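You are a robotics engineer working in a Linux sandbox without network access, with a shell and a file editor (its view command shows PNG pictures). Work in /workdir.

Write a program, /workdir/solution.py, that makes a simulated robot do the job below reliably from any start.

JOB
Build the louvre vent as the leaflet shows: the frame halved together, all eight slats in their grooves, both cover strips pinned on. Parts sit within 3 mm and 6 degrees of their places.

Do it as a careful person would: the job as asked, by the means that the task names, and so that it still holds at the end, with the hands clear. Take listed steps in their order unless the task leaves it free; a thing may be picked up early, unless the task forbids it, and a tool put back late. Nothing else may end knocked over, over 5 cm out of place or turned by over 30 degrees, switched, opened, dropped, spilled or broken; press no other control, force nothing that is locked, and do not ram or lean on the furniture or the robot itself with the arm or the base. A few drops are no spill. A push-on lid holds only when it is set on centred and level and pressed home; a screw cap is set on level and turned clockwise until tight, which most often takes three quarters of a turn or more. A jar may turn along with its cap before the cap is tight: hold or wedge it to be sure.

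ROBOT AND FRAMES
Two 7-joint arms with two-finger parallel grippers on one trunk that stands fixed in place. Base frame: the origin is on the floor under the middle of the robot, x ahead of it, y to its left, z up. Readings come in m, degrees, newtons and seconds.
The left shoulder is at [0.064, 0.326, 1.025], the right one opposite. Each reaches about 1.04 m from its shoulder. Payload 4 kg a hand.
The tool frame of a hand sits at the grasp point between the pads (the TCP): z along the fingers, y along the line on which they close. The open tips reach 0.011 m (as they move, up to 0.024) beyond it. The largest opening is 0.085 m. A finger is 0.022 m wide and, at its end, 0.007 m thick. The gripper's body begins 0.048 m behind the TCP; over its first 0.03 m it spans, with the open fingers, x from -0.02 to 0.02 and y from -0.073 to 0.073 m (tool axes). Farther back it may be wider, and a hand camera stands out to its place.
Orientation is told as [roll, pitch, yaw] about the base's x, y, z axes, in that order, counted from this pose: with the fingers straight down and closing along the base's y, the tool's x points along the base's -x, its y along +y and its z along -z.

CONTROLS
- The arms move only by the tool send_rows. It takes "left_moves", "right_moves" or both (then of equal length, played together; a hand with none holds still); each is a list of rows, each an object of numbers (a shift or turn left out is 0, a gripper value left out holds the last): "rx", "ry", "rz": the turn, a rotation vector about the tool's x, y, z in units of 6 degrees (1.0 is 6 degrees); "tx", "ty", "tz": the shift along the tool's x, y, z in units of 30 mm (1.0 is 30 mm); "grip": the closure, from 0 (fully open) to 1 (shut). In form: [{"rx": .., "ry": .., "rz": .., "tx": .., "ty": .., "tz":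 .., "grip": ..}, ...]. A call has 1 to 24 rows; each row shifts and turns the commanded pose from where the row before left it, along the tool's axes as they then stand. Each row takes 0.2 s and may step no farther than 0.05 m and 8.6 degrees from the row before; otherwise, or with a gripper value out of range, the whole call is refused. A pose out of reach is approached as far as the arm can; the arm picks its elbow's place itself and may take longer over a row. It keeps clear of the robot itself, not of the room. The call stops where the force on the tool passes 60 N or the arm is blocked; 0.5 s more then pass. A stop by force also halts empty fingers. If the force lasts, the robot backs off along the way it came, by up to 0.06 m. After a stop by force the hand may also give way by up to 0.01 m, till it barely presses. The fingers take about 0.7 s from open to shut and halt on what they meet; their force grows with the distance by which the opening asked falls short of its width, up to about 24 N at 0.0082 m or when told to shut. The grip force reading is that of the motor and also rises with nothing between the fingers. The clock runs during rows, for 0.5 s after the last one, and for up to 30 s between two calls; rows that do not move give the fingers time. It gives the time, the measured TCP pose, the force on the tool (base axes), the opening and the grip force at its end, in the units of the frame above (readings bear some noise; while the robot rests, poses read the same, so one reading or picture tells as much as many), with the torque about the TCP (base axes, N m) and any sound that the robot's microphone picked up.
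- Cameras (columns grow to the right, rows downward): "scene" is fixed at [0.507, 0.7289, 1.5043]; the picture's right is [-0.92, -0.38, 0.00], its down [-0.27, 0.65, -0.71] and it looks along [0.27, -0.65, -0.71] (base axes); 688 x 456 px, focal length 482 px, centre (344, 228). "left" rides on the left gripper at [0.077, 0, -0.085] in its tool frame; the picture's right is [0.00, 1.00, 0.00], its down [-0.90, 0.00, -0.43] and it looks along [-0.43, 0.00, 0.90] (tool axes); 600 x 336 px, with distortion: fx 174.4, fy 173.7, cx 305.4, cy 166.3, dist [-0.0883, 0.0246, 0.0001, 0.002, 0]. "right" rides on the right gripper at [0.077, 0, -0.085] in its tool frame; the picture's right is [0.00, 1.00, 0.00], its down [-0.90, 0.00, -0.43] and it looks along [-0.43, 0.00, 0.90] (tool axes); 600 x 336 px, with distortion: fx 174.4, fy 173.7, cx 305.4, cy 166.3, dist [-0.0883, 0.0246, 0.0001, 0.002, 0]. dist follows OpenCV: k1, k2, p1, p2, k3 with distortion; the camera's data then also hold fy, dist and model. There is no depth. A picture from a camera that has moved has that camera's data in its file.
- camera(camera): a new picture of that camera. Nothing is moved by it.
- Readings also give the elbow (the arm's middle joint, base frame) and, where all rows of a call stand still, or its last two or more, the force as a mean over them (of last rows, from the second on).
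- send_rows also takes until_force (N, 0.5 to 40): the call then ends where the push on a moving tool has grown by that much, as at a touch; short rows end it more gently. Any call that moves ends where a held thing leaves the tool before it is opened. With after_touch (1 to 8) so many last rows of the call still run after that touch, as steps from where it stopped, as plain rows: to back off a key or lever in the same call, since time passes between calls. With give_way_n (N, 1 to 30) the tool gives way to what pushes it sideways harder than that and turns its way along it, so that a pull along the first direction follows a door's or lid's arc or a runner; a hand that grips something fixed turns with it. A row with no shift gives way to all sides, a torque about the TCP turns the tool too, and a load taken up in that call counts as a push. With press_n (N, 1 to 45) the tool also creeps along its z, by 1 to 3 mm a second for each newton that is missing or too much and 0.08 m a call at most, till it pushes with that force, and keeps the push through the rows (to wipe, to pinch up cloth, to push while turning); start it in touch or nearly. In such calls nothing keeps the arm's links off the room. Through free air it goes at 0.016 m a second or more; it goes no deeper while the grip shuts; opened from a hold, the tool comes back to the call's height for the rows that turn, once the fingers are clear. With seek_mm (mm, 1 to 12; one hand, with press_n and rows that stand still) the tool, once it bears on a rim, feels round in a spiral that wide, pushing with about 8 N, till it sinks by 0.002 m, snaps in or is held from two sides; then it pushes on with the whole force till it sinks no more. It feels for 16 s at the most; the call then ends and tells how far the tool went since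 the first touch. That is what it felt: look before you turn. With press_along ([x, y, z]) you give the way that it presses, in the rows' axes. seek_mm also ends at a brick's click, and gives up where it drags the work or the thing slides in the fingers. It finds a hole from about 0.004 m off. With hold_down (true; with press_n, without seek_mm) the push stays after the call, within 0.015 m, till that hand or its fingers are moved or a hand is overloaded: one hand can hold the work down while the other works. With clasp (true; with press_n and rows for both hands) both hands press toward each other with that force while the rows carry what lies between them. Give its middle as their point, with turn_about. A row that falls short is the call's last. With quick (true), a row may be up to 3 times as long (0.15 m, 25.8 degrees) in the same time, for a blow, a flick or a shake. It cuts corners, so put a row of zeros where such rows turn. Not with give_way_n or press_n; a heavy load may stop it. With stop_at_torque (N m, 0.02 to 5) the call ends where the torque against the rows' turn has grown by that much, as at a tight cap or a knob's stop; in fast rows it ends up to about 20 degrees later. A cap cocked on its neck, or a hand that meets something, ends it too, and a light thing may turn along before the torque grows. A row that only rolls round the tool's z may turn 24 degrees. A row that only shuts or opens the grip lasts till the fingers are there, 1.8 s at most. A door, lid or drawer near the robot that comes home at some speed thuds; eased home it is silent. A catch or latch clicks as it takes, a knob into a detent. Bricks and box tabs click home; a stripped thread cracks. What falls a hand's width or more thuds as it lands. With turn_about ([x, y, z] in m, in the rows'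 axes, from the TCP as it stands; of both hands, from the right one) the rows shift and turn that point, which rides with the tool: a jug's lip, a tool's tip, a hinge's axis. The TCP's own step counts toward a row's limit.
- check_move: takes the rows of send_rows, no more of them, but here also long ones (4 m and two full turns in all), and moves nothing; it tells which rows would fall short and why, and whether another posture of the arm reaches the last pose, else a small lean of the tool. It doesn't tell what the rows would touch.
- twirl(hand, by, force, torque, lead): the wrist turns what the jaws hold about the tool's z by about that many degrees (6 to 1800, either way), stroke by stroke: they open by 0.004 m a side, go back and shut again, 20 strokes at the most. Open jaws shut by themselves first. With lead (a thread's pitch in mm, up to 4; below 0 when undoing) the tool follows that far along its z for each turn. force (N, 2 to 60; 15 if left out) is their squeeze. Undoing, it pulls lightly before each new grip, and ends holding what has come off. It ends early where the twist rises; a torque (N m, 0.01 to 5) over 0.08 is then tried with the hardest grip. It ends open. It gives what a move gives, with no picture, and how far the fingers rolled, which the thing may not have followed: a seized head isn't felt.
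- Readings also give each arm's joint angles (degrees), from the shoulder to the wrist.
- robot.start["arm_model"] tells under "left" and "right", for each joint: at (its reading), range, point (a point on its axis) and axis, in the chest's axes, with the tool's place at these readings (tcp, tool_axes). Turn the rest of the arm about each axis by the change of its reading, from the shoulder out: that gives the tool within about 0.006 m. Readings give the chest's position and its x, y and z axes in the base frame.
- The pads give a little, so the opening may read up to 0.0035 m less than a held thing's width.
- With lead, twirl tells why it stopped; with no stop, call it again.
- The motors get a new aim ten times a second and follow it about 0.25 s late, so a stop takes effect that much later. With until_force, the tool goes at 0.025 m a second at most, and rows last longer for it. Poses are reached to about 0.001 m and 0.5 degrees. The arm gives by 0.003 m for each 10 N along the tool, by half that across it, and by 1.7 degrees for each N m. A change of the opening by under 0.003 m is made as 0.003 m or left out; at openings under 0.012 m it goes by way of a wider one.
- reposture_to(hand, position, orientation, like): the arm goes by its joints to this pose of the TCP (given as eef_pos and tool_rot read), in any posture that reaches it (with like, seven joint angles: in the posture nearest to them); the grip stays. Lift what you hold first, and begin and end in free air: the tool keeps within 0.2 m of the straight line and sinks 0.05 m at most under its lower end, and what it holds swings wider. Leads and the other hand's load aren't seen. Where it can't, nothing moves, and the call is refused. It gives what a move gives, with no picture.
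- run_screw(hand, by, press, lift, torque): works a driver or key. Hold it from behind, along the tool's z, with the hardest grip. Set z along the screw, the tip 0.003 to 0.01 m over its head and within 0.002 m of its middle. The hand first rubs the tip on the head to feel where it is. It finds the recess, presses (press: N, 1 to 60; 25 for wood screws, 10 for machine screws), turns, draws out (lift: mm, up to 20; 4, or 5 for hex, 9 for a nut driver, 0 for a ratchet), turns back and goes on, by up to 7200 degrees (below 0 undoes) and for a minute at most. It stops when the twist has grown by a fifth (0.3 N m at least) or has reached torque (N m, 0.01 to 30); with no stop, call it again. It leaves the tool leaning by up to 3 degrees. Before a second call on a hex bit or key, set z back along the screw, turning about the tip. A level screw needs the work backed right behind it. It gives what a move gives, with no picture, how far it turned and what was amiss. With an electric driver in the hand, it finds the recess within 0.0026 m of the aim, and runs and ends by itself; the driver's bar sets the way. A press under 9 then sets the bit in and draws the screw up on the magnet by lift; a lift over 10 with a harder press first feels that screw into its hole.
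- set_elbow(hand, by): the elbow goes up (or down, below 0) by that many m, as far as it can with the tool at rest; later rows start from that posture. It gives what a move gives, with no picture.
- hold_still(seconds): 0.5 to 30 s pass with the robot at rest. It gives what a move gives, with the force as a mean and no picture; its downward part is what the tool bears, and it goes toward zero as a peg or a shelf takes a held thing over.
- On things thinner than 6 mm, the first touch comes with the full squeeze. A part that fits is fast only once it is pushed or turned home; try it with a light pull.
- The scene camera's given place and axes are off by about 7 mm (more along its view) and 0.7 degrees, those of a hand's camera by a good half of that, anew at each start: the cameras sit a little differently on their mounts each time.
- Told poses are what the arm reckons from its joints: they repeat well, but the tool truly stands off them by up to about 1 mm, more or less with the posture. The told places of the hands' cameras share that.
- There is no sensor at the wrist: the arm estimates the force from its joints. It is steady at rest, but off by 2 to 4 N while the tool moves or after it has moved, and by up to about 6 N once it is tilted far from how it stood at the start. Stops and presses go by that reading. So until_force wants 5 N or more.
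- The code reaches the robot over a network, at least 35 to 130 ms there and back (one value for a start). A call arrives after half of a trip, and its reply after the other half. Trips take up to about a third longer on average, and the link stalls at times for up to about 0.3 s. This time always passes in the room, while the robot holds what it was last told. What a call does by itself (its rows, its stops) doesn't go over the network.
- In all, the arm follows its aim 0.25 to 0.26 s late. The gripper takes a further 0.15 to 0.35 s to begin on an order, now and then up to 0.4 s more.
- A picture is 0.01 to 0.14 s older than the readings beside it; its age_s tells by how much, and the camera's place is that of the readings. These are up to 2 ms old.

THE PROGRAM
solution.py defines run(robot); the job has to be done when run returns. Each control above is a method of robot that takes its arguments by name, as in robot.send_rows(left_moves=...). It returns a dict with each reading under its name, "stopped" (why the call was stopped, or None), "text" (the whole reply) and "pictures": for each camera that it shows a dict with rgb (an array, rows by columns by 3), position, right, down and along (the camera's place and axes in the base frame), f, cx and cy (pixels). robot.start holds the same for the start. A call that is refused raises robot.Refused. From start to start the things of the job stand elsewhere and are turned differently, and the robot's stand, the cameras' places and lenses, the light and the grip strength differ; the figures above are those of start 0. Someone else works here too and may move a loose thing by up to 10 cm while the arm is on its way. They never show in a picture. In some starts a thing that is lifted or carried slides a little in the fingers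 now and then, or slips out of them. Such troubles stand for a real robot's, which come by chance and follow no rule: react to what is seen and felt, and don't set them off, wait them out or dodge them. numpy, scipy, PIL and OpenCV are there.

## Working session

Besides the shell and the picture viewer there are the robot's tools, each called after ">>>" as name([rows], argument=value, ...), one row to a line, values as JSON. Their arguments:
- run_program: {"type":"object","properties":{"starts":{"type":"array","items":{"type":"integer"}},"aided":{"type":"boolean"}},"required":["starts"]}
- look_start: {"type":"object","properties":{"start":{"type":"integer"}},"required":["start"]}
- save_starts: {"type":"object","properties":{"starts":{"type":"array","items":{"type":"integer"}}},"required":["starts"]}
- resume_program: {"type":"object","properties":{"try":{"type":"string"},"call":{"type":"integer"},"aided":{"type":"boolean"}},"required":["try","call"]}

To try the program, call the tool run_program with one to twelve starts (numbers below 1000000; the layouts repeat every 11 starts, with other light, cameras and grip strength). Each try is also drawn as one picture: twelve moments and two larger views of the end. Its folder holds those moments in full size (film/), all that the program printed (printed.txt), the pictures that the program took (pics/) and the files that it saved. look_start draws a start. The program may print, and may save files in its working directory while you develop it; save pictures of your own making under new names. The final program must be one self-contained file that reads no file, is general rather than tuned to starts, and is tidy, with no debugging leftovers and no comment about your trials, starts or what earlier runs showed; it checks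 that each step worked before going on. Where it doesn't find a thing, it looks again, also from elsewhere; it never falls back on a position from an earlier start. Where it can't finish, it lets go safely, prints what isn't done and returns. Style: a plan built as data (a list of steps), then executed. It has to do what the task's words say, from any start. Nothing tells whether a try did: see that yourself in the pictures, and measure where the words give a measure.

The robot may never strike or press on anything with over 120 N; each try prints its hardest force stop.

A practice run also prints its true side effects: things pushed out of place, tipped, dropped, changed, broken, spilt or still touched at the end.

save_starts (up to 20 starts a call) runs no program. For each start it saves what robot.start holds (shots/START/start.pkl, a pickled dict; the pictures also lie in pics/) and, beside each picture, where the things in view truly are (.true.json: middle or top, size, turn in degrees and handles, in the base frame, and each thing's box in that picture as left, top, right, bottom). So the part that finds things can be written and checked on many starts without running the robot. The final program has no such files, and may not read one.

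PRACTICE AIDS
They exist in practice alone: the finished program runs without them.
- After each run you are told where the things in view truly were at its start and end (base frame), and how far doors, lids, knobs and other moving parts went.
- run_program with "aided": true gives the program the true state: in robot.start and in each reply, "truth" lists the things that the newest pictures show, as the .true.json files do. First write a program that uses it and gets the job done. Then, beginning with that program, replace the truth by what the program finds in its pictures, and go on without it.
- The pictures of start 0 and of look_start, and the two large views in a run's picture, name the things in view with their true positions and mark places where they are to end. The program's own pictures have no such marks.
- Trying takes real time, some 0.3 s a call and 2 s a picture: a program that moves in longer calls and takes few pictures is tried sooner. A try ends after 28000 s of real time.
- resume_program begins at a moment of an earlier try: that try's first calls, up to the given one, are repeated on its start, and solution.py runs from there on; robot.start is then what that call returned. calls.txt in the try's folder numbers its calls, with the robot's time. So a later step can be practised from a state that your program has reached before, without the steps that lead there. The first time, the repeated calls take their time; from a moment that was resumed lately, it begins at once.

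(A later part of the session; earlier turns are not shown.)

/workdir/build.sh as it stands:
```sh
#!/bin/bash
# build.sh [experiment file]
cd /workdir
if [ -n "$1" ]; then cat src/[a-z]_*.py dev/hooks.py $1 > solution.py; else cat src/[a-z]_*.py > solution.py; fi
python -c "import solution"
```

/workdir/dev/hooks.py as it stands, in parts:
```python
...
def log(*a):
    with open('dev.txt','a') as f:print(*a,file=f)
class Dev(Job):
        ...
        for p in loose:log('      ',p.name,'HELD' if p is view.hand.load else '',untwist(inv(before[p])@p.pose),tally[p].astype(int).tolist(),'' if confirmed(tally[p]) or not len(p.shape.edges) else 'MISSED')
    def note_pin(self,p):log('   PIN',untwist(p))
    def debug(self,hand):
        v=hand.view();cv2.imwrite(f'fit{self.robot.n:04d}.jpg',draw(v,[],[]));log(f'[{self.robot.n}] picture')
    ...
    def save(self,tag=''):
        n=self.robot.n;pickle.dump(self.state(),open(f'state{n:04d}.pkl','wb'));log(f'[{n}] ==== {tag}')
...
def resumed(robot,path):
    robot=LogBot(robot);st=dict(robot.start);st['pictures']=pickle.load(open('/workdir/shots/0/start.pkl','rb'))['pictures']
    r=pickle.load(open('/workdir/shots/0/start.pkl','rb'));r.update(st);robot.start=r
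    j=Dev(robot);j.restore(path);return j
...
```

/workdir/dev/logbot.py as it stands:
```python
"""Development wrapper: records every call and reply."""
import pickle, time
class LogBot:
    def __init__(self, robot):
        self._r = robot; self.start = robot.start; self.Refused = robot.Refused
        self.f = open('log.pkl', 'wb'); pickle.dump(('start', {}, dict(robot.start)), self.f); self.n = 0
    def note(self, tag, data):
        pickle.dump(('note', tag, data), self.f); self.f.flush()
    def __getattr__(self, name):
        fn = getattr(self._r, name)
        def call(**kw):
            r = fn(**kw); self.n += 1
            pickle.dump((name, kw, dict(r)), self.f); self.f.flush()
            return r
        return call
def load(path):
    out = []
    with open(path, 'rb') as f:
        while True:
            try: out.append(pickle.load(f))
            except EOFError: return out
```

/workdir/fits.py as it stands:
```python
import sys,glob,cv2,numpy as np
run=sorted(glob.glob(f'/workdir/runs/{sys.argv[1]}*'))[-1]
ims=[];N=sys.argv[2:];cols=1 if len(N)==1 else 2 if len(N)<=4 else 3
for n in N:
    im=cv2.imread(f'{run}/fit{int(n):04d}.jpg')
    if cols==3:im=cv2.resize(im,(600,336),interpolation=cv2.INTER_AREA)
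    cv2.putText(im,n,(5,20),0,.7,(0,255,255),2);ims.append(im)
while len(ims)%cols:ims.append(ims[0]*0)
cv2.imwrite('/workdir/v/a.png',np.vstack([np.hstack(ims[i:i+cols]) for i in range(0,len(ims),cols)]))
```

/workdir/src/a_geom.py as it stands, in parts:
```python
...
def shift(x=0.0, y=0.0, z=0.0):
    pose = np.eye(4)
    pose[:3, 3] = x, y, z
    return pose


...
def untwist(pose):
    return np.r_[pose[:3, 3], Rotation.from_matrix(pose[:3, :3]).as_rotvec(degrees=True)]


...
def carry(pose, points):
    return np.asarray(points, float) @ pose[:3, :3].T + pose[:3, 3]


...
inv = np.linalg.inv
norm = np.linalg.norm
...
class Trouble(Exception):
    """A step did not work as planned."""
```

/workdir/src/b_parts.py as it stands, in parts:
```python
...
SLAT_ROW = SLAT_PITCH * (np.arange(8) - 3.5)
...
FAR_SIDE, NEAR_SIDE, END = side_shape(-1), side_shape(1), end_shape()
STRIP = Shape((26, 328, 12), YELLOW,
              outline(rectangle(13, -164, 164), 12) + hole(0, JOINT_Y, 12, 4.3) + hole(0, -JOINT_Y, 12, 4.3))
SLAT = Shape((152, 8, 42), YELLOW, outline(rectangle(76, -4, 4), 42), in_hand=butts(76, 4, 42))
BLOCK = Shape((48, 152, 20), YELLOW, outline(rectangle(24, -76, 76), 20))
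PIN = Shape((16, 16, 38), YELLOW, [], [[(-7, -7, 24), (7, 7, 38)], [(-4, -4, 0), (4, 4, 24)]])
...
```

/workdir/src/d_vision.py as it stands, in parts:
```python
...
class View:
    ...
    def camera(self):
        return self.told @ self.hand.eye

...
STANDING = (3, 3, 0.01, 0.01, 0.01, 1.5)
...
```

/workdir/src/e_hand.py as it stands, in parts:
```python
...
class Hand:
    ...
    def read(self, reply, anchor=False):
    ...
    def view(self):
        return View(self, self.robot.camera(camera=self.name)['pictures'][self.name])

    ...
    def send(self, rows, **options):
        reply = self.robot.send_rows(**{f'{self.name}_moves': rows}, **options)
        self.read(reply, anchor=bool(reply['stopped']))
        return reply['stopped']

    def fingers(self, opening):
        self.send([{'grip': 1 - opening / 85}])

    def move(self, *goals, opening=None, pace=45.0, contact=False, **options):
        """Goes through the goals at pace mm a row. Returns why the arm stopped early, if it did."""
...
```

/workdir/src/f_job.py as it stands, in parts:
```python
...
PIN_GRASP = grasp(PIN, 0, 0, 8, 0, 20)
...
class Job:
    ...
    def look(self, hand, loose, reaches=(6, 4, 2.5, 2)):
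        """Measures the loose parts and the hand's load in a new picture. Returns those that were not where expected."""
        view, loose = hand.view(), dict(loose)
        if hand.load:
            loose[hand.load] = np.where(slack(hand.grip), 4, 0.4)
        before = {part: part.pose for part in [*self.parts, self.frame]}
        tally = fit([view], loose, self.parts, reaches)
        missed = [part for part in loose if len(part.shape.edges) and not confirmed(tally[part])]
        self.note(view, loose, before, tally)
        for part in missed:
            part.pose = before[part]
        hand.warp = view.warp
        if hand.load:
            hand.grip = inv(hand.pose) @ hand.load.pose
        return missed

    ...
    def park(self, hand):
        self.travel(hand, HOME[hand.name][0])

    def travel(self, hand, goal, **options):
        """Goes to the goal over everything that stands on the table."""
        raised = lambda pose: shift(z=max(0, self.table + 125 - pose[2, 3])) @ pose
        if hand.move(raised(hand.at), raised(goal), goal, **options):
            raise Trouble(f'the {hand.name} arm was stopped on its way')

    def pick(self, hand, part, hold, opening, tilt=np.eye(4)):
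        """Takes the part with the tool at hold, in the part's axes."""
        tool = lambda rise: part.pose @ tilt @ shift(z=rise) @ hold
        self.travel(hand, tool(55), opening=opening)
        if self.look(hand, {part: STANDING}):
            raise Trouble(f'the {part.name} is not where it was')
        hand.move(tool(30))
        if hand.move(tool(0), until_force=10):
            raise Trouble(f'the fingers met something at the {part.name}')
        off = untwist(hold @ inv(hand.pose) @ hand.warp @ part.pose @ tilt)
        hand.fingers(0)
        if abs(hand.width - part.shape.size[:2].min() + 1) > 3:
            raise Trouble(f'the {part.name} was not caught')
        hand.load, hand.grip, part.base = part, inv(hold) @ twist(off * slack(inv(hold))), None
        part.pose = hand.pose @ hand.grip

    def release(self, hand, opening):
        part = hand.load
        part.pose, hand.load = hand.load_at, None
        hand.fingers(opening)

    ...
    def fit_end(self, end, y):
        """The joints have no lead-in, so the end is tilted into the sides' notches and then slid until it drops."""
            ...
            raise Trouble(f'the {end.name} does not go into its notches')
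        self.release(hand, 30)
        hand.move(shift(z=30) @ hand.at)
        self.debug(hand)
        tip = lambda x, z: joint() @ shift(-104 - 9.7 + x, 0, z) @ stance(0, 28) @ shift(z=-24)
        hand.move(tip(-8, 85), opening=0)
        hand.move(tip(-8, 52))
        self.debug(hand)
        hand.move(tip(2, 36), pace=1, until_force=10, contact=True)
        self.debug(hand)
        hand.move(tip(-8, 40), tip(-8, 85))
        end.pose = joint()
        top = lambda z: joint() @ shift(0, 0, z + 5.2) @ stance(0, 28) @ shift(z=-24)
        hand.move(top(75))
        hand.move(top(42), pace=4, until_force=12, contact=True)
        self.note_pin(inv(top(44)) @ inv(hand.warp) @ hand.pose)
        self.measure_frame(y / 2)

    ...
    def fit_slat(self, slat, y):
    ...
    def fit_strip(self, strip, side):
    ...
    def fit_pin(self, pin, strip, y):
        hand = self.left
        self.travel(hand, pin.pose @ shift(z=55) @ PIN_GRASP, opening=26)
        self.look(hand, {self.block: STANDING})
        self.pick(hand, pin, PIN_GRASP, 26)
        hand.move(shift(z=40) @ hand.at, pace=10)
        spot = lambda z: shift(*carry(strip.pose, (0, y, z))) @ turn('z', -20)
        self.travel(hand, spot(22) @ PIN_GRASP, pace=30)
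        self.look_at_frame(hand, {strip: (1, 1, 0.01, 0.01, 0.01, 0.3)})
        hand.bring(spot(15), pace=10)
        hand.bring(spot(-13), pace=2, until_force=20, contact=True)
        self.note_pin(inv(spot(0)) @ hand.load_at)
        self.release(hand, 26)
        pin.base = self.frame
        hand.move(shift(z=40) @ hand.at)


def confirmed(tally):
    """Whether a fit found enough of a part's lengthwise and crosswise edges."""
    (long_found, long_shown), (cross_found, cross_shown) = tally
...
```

View /workdir/v/a.png

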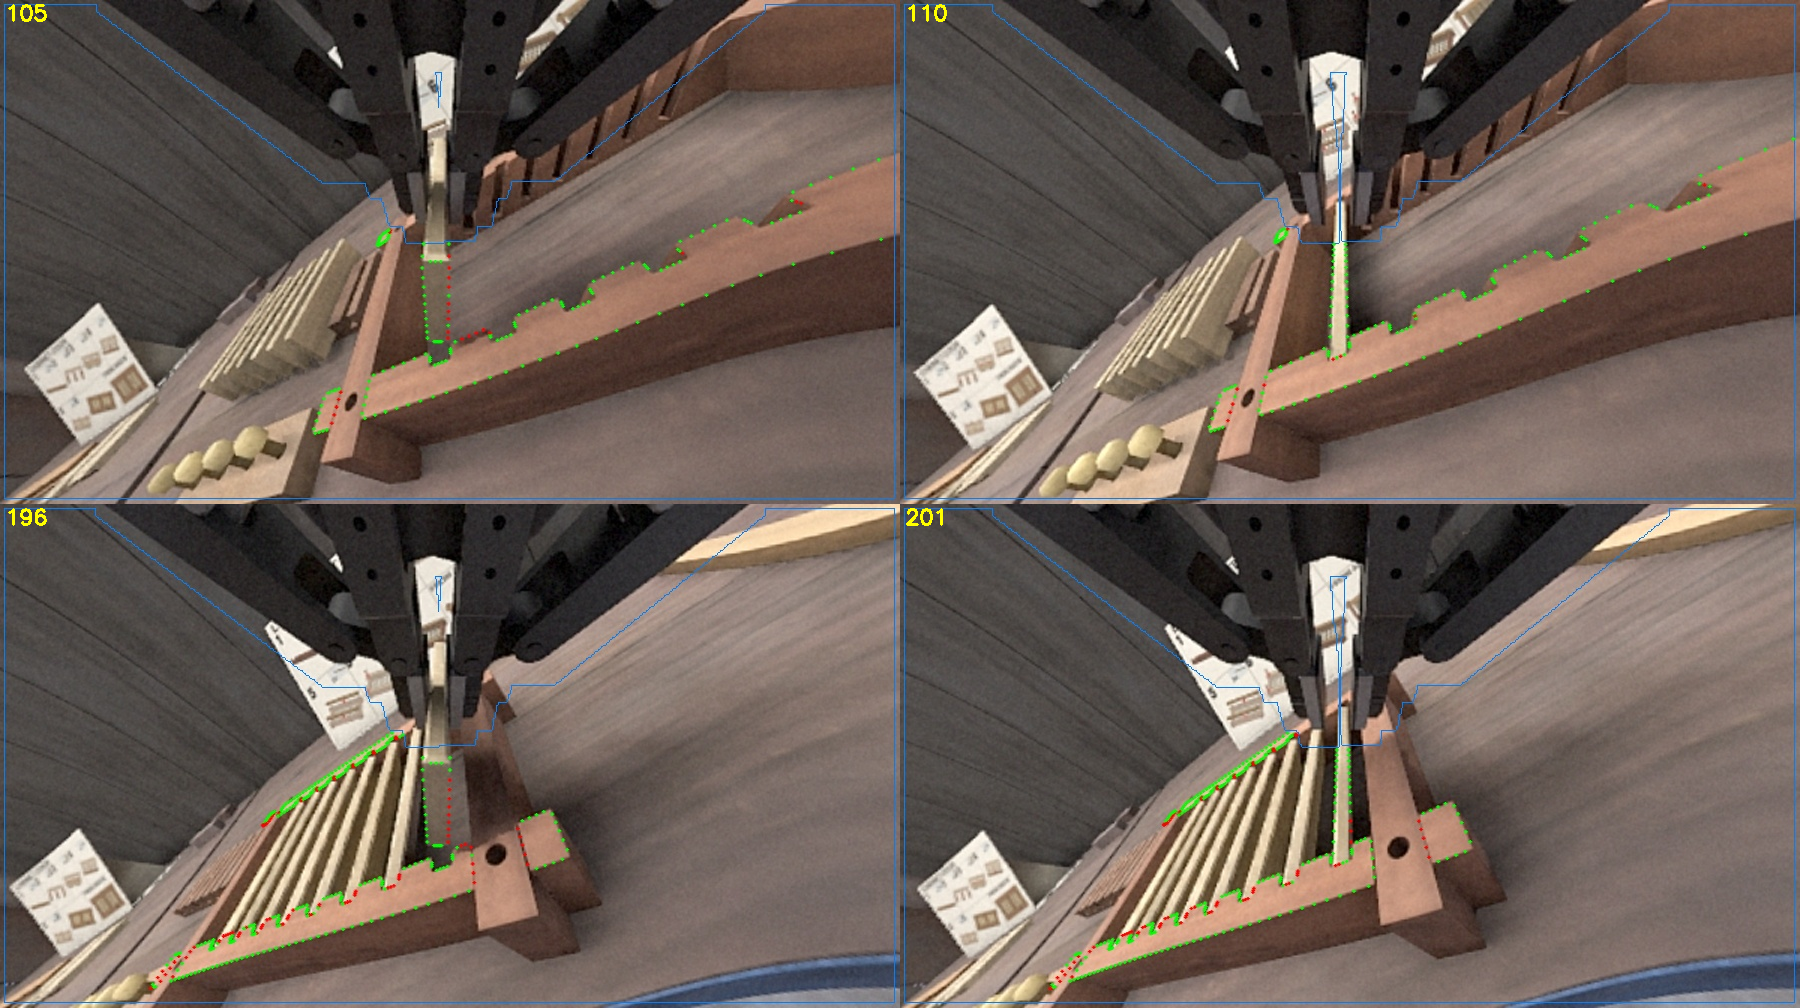

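```bash
cd /workdir; python - <<'E'
p='src/f_job.py';s=open(p).read()
s=s.replace('''        if self.look(hand, {part: STANDING}):
''','''        if self.look(hand, {self.block if part.shape is PIN else part: STANDING}):
''')
s=s.replace('''        self.travel(hand, pin.pose @ shift(z=55) @ PIN_GRASP, opening=26)
        self.look(hand, {self.block: STANDING})
''','')
s=s.replace('''        if hand.load:
            loose[hand.load] =''','''        if hand.load and hand.load.shape not in (SLAT, PIN):
            loose[hand.load] =''')
s=s.replace("        hand.move(shift(z=40) @ hand.at)\n\n\ndef conf","        hand.move(shift(z=40) @ hand.at)\n        self.debug(hand)\n\n\ndef conf")
open(p,'w').write(s)
E
cat > dev/exp4.py <<'E'
def run(robot):
    j=resumed(robot,'/workdir/runs/013_start0/state0201.pkl');j.park(j.left)
    for s,side in zip(j.strips,(j.far,j.near)):j.fit_strip(s,side);j.save(s.name);log('rel',untwist(inv(side.pose)@s.pose))
    j.park(j.right)
    for p,(s,y) in zip(j.pins,[(s,y) for s in j.strips for y in(-140,140)]):j.fit_pin(p,s,y);j.save(p.name)
    j.park(j.left)
E
./build.sh dev/exp4.py
```

```text
(no output)
```

>>> resume_program(try="runs/013_start0", call=201, aided=true)

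```text
start 0: the program ran to its end; ended at 447 s after 81 calls; force stops 0; side effects: none; picture: runs/014_start0/film.png
truly, at the start (base frame, m): far vent side middle [0.849, -0.017, 0.762], turned -93.0 degrees; near vent side middle [0.565, 0.029, 0.762], turned -94.0 degrees; vent end middle [0.797, -0.232, 0.762], turned -95.0 degrees; cover strip middle [0.755, -0.345, 0.746], turned -2.0 degrees; vent end middle [0.721, -0.297, 0.762], turned -90.0 degrees; cover strip middle [0.768, -0.446, 0.746], turned 6.0 degrees; louvre slat middle [0.773, 0.446, 0.769], turned -98.0 degrees; louvre slat middle [0.769, 0.418, 0.769], turned -98.0 degrees; louvre slat middle [0.766, 0.389, 0.769], turned -98.0 degrees; louvre slat middle [0.762, 0.36, 0.769], turned -98.0 degrees; louvre slat middle [0.758, 0.331, 0.769], turned -98.0 degrees; louvre slat middle [0.754, 0.303, 0.769], turned -98.0 degrees; louvre slat middle [0.75, 0.274, 0.769], turned -98.0 degrees; louvre slat middle [0.746, 0.245, 0.769], turned -98.0 degrees; headed pin middle [0.606, 0.396, 0.769], turned -94.0 degrees; headed pin middle [0.603, 0.358, 0.769], turned -94.0 degrees
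truly, at the end (base frame, m): far vent side middle [0.731, 0.031, 0.762], turned -97.0 degrees; near vent side middle [0.572, 0.05, 0.762], turned -97.0 degrees; vent end middle [0.668, 0.18, 0.762], turned -97.0 degrees; cover strip middle [0.731, 0.032, 0.79], turned 83.0 degrees; vent end middle [0.635, -0.098, 0.762], turned -97.0 degrees; cover strip middle [0.573, 0.05, 0.79], turned 83.0 degrees; louvre slat middle [0.639, -0.06, 0.764], turned -97.0 degrees; louvre slat middle [0.643, -0.031, 0.764], turned -97.0 degrees; louvre slat middle [0.647, -0.003, 0.764], turned -97.0 degrees; louvre slat middle [0.649, 0.026, 0.764], turned -97.0 degrees; louvre slat middle [0.652, 0.055, 0.764], turned -97.0 degrees; louvre slat middle [0.748, 0.304, 0.769], turned -98.0 degrees; louvre slat middle [0.66, 0.113, 0.764], turned -97.0 degrees; louvre slat middle [0.663, 0.141, 0.764], turned -97.0 degrees; headed pin middle [0.589, 0.189, 0.789], turned -110.0 degrees; headed pin middle [0.556, -0.089, 0.789], turned -110.0 degrees
```

```bash
cd /workdir; grep -vE "move (left|right) .*st [0-9]+ $" runs/014_start0/dev.txt | cut -c1-150; grep -B3 PIN runs/014_start0/dev.txt | cut -c1-150 | tail -5;  ls runs/014_start0/*.jpg | sed 's/.*fit//' | tr '\n' ' '
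```

```text
[204] look right warp [-0.    0.01  0.03 -0.02 -0.    0.  ]
       cover strip 1  [ 0.   -0.43 -0.   -0.    0.   -0.18] [[96, 96], [11, 11]] 
[210] look right warp [ 0.01  0.03 -0.52  0.02 -0.07 -0.  ]
       frame  [ 0.69 -0.67  0.    0.    0.   -0.55] [[0, 0], [0, 0]] 
       near side  [ 0.69  0.08  0.    0.    0.   -0.55] [[97, 101], [31, 49]] 
       far side  [ 0.68 -1.44 -0.    0.    0.   -0.55] [[0, 0], [0, 0]] MISSED
       cover strip 1 HELD [ 0.3   0.   -1.65  0.62  0.06 -0.  ] [[42, 42], [0, 0]] 
[215] look right warp [-0.01  0.   -0.14 -0.03 -0.05 -0.  ]
       frame  [-0.75  0.2   0.   -0.    0.    0.15] [[0, 0], [0, 0]] 
       near side  [-0.75 -0.01  0.   -0.    0.    0.15] [[98, 99], [34, 51]] 
       far side  [-0.75  0.42 -0.   -0.    0.    0.15] [[0, 0], [0, 0]] MISSED
       cover strip 1  [-0.19 -0.34 -0.   -0.    0.    0.08] [[94, 96], [11, 11]] 
[215] ==== cover strip 1
rel [ 0.45 -0.74 44.03  0.01 -0.02 -0.16]
[217] look right warp [-0.    0.01  0.11 -0.02 -0.   -0.  ]
       cover strip 2  [-0.06 -0.74 -0.   -0.    0.    0.1 ] [[98, 98], [11, 11]] 
[223] look right warp [ 0. -0. -0. -0. -0.  0.]
       frame  [-0. -0.  0.  0.  0. -0.] [[0, 0], [0, 0]] 
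       near side  [-0. -0.  0.  0. -0. -0.] [[0, 0], [0, 0]] MISSED
       far side  [-0. -0.  0. -0.  0. -0.] [[0, 0], [0, 0]] MISSED
       cover strip 2 HELD [ 0.32 -0.   -1.36  1.09  0.06 -0.06] [[40, 42], [0, 0]] 
[228] look right warp [ 0.   -0.01  0.12 -0.02 -0.   -0.  ]
       frame  [ 0.06  0.17 -0.   -0.   -0.   -0.06] [[0, 0], [0, 0]] 
       near side  [ 0.06  0.26 -0.   -0.   -0.   -0.06] [[0, 0], [0, 0]] MISSED
       far side  [ 0.06  0.08  0.   -0.   -0.   -0.06] [[0, 0], [0, 0]] MISSED
       cover strip 2  [ 0.12  0.42 -0.   -0.   -0.   -0.06] [[94, 97], [11, 11]] 
[228] ==== cover strip 2
rel [ 0.27  0.44 43.93  0.01 -0.03 -0.14]
[231] look left warp [-0.01  0.18 -0.17 -0.01  0.03  0.03]
       pin block  [ 0.08 -0.7   0.    0.    0.    0.01] [[38, 38], [13, 13]] 
[237] look left warp [ 0.02  0.1  -0.08 -0.03  0.02  0.02]
       frame  [ 0.69  0.9   0.    0.   -0.   -0.2 ] [[0, 0], [0, 0]] 
       near side  [ 0.69  1.17 -0.    0.   -0.   -0.2 ] [[0, 0], [0, 0]] MISSED
       far side  [ 0.7   0.62  0.   -0.   -0.   -0.2 ] [[0, 0], [0, 0]] MISSED
       cover strip 1  [ 0.77  0.72  0.   -0.   -0.   -0.22] [[78, 84], [8, 11]] 
   PIN [  0.32   0.33 -12.42   0.26   0.02   0.1 ]
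[242] picture
[242] ==== pin 1
[244] look left warp [ 0.    0.12 -0.11 -0.01  0.    0.  ]
       pin block  [ 0.24 -0.    0.    0.    0.    0.15] [[42, 42], [13, 13]] 
[250] look left warp [-0.    0.03 -0.05 -0.02 -0.01 -0.01]
       frame  [-0.6  -0.11  0.   -0.   -0.   -0.03] [[0, 0], [0, 0]] 
       near side  [-0.6  -0.06 -0.   -0.   -0.   -0.03] [[0, 0], [0, 0]] MISSED
       far side  [-0.6  -0.1   0.   -0.   -0.   -0.03] [[0, 0], [3, 5]] MISSED
       cover strip 1  [-0.67 -0.17  0.   -0.   -0.   -0.02] [[108, 112], [11, 13]] 
   PIN [  0.42  -0.14 -13.89  -0.08  -0.09   0.27]
[255] picture
[255] ==== pin 2
[257] look left warp [ 0.01  0.12 -0.13 -0.01  0.    0.  ]
       pin block  [-0.31  0.4   0.    0.    0.   -0.21] [[44, 44], [16, 16]] 
[263] look left warp [-0.    0.11 -0.08 -0.04  0.02  0.03]
       frame  [ 1.07 -0.42  0.    0.   -0.    0.18] [[0, 0], [0, 0]] 
       near side  [ 1.06 -0.67 -0.    0.   -0.    0.18] [[0, 0], [0, 0]] MISSED
       far side  [ 1.06 -0.19  0.    0.   -0.    0.18] [[5, 9], [0, 0]] MISSED
       cover strip 2  [ 0.74 -0.72 -0.    0.   -0.    0.26] [[77, 85], [11, 11]] 
   PIN [ -0.26  -0.16 -13.21  -0.04   0.03   0.2 ]
[268] picture
[268] ==== pin 3
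[270] look left warp [ 0.01  0.15 -0.15 -0.01 -0.02 -0.02]
       pin block  [ 0.01  0.19  0.   -0.    0.    0.1 ] [[47, 48], [16, 16]] 
[276] look left warp [-0.01 -0.04  0.04 -0.   -0.01 -0.01]
       frame  [-0.36 -0.4  -0.   -0.   -0.    0.03] [[0, 0], [0, 0]] 
       near side  [-0.36 -0.43 -0.   -0.   -0.    0.03] [[0, 0], [0, 0]] MISSED
       far side  [-0.36 -0.35  0.   -0.   -0.    0.03] [[1, 2], [0, 0]] MISSED
       cover strip 2  [-0.61 -0.48 -0.   -0.   -0.    0.06] [[98, 112], [13, 13]] 
   PIN [  0.54  -0.22 -13.51  -0.08  -0.1   -0.13]
[281] picture
[281] ==== pin 4
--
       cover strip 2  [-0.61 -0.48 -0.   -0.   -0.    0.06] [[98, 112], [13, 13]] 
[277]   move left [581.5 192.6 851.8] err [ 0.12  0.16 -0.24  0.12 -0.    0.1 ] F [0.  0.2 1.2] w 16.1 st 449 
[278]   move left [582.  192.1 823.1] err [-0.24 -0.13  0.64  0.12 -0.1   0.1 ] F [-0.4  0.5  1.4] w 16.1 st 443 
   PIN [  0.54  -0.22 -13.51  -0.08  -0.1   -0.13]
0204.jpg 0210.jpg 0215.jpg 0217.jpg 0223.jpg 0228.jpg 0231.jpg 0237.jpg 0242.jpg 0244.jpg 0250.jpg 0255.jpg 0257.jpg 0263.jpg 0268.jpg 0270.jpg 0276.jpg 0281.jpg 
```

View /workdir/runs/014_start0/film.png

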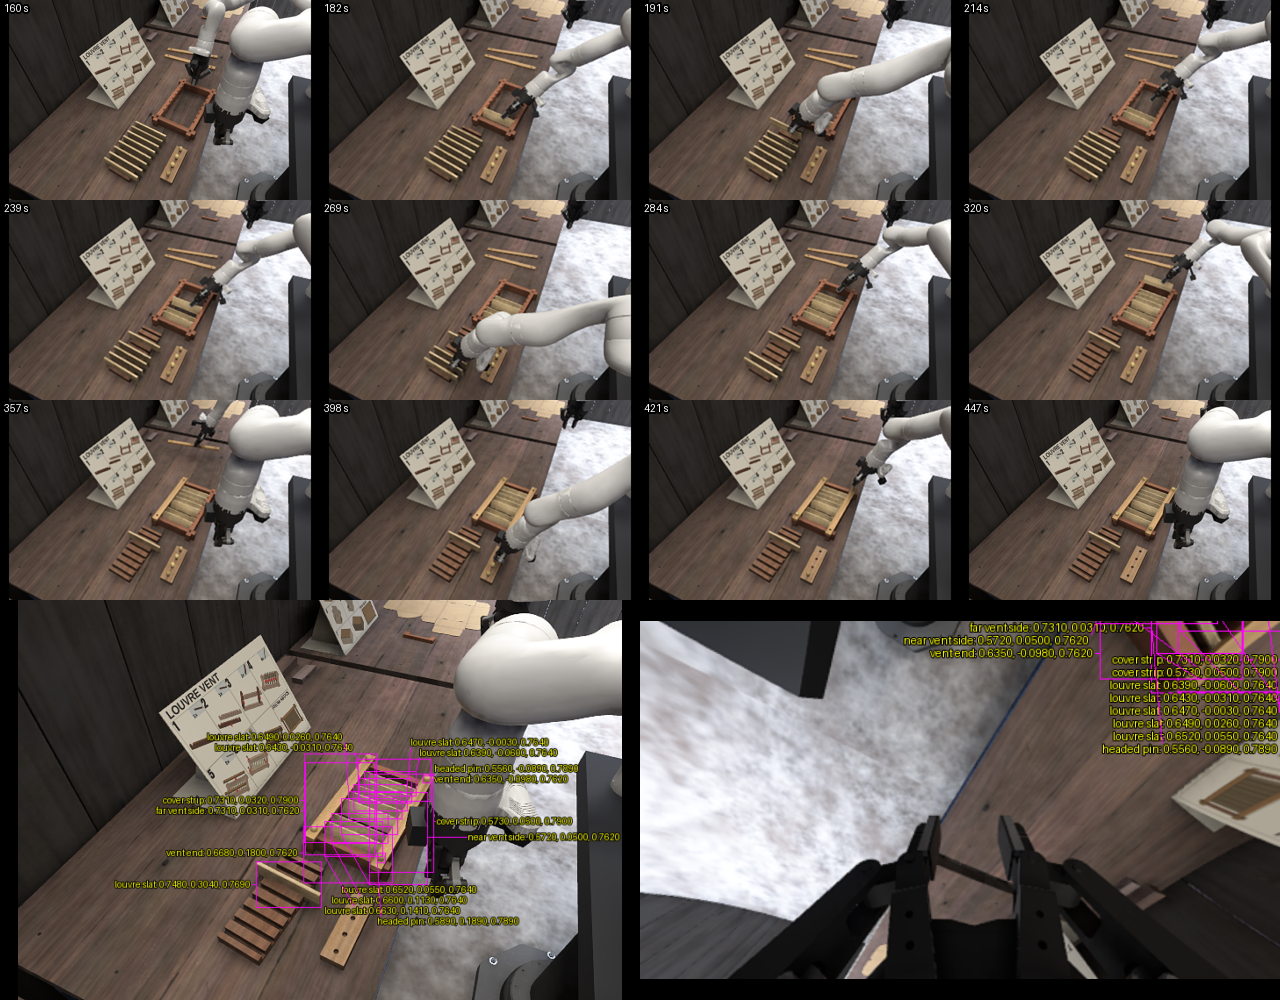

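```bash
cd /workdir; python fits.py 014 210 215 231 237 242 250 263 268 281; sed -n '123,137p' runs/014_start0/calls.txt | tr '\n' ';'
```

```text
123 202.8 s camera;124 205.0 s send_rows;125 205.0 s camera;126 206.0 s send_rows;127 207.7 s send_rows;128 209.1 s send_rows;129 210.5 s send_rows;130 213.6 s send_rows;131 213.7 s camera;132 214.4 s send_rows;133 219.6 s send_rows;134 220.8 s send_rows;135 221.9 s send_rows;136 222.0 s camera;137 224.4 s send_rows;
```

View /workdir/v/a.png

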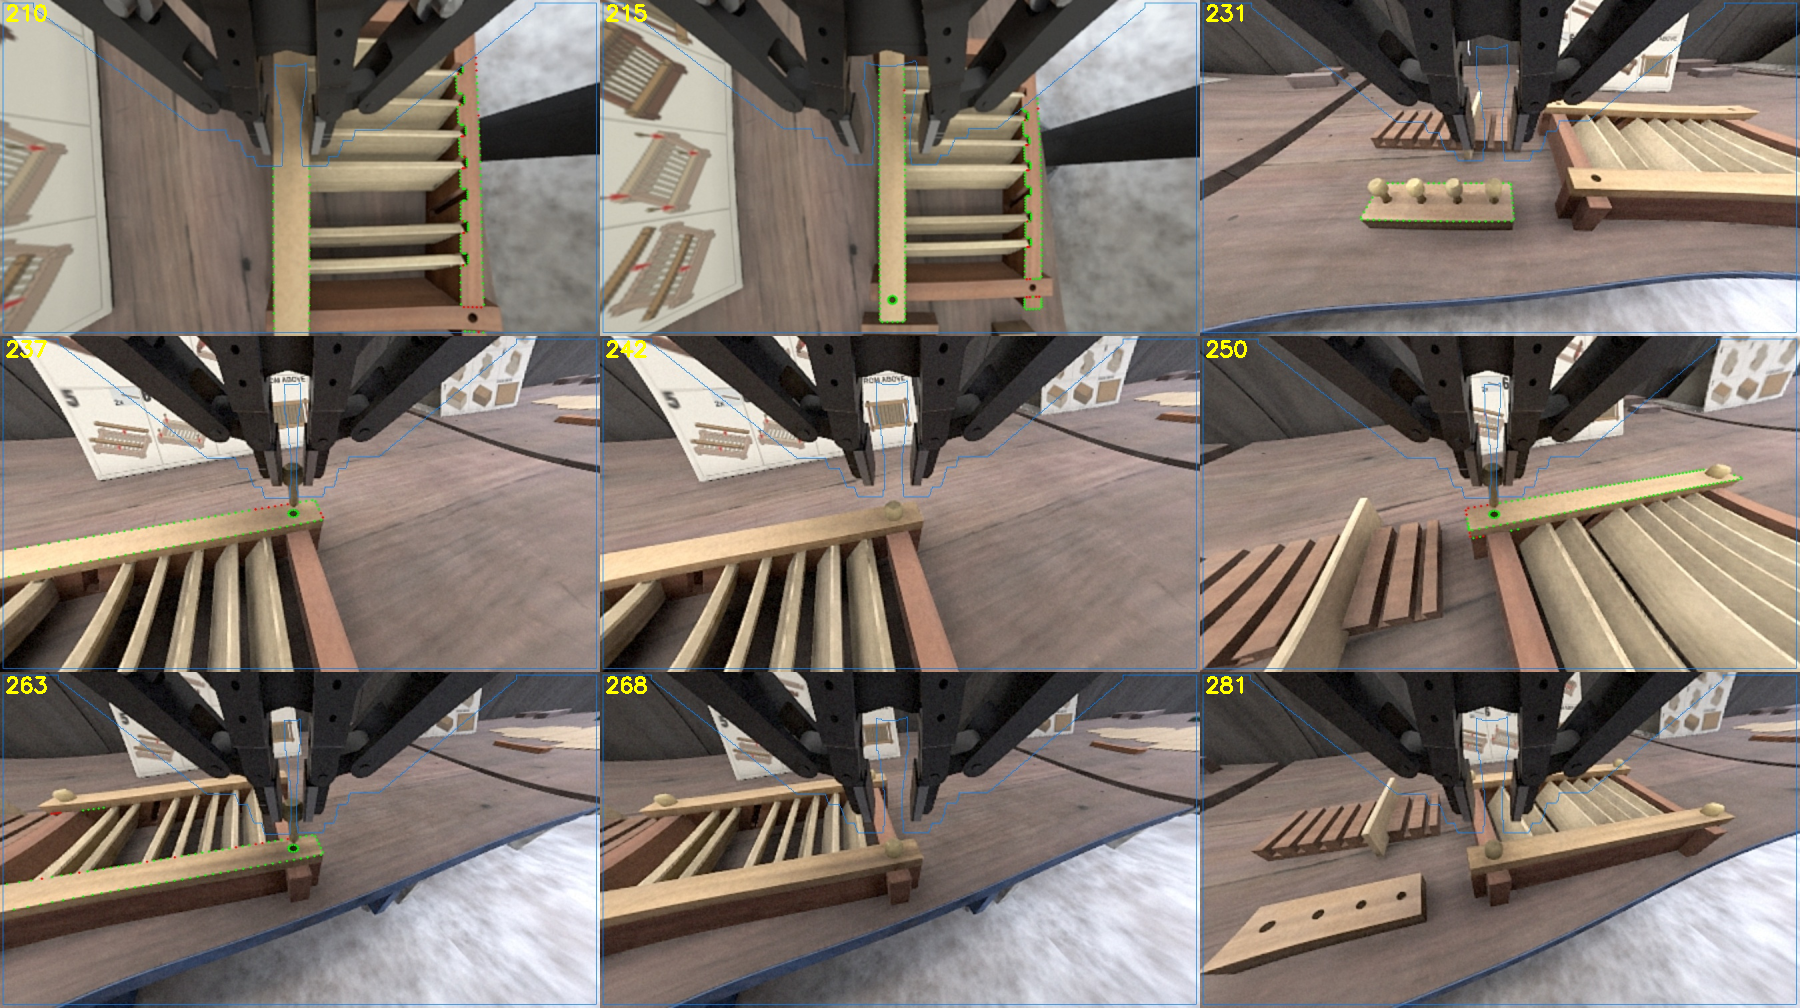

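```bash
cd /workdir; python - <<'E'
import sys;sys.path.insert(0,'dev')
from logbot import load
L=load('runs/014_start0/log.pkl')
r=[r for n,k,r in L if n=='camera'][3];print(r['truth'][0]);print(r['truth'][-1]);print(L[5][2].keys())
p='src/f_job.py';s=open(p).read()
s=s.replace('''        self.debug(hand)
        tip =''','''        tip =''').replace('''        self.debug(hand)
        hand.move(tip(2''','''        hand.move(tip(2''').replace('''        self.debug(hand)
        hand.move(tip(-8, 40)''','''        hand.move(tip(-8, 40)''').replace("        self.debug(hand)\n","")
s=s.replace("spot(-13)","spot(-14)")
open(p,'w').write(s)
p='src/e_hand.py';s=open(p).read()
s=s.replace('''        self.read(reply, anchor=bool(reply['stopped']))
''','''        self.read(reply, anchor=bool(reply['stopped']))
        if self.load and self.width < self.load.shape.size[:2].min() - 4:
            self.lost, self.load = self.load, None
            raise Trouble(f'the {self.lost.name} slipped out of the fingers: ' + str(reply['stopped']))
''')
open(p,'w').write(s)
p='dev/hooks.py';s=open(p).read()
s=s.replace("    def note_pin(","""        for p in ([view.hand.load] if view.hand.load else [])+[p for p in loose if p is not view.hand.load and p.base is None and len(p.shape.edges)]:log('       TRUE',p.name,self.true_error(p,view))
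    def true_error(self,p,view=None):
        T=self.robot.last.get('truth') or []
        key={FAR_SIDE:'far',NEAR_SIDE:'near',END:'vent end',STRIP:'strip',SLAT:'slat',PIN:'pin',BLOCK:'block'}[p.shape]
        pose=inv(view.warp)@p.pose if view and p is view.hand.load else p.pose
        c=carry(pose,(0,0,p.shape.size[2]/2));E=[(np.array(t['centre'])*1000-c,t) for t in T if key in t['name']]
        if not E:return None
        e,t=min(E,key=lambda e:norm(e[0]));return (e@pose[:3,:3]).round(1),'BIG' if norm(e)>2.5 else '',{k:v for k,v in t.items() if k not in('name','centre','box','size')} if norm(e)>2.5 else ''
    def note_pin(""")
open(p,'w').write(s)
p='dev/logbot.py';s=open(p).read()
s=s.replace("r = fn(**kw); self.n += 1","r = fn(**kw); self.n += 1; self.last = r")
open(p,'w').write(s)
E
cat > dev/exp5.py <<'E'
def run(robot):
    j=Dev(LogBot(robot))
    plan=[('survey',j.survey),('far',j.lay_far_side),('near',j.lay_near_side),('end1',lambda:j.fit_end(j.ends[0],140)),('end2',lambda:j.fit_end(j.ends[1],-140)),('frame',j.close_frame)]
    plan+=[(s.name,lambda s=s,y=y:j.fit_slat(s,y)) for s,y in zip(j.slats,SLAT_ROW[::-1])]+[('park',lambda:j.park(j.left))]
    plan+=[(s.name,lambda s=s,y=y:j.fit_strip(s,y)) for s,y in zip(j.strips,(j.far,j.near))]+[('park',lambda:j.park(j.right))]
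    plan+=[(p.name,lambda p=p,s=s,y=y:j.fit_pin(p,s,y)) for p,(s,y) in zip(j.pins,[(s,y) for s in j.strips for y in(-140,140)])]+[('park',lambda:j.park(j.left))]
    for name,f in plan:
        try:f();j.save(name)
        except Trouble as e:
            log('TROUBLE',name,e);print(name,e)
            h=j.left if name[:3] in('sla','pin') else j.right
            log('   at',h.pose[:3,3]);j.debug(h);j.robot.camera(camera='scene')
            if h.load:j.release(h,h.width+10)
            h.move(shift(z=60)@h.at)
            if name[:3] not in('sla','pin'):return
E
./build.sh dev/exp5.py
```

```text
{'name': 'far vent side', 'centre': [0.731, 0.031, 0.762], 'size': [0.328, 0.02, 0.044], 'yaw': -97.0, 'tilt': 0, 'foot_top_z': [0.74, 0.784]}
{'name': 'headed pin', 'centre': [0.603, 0.358, 0.769], 'size': [0.016, 0.016, 0.038], 'yaw': -94.0, 'tilt': 0, 'foot_top_z': [0.75, 0.788]}
dict_keys(['stopped', 'text', 'time_s', 'left_eef_pos', 'left_tool_rot', 'left_contact_force', 'left_moment', 'left_width', 'left_finger_force', 'left_joint angles', 'left_elbow', 'right_eef_pos', 'right_tool_rot', 'right_contact_force', 'right_moment', 'right_width', 'right_finger_force', 'right_joint angles', 'right_elbow', "right joints allow a turn about the tool's z of", 'chest position', 'chest axes', 'truth', 'pictures'])
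```

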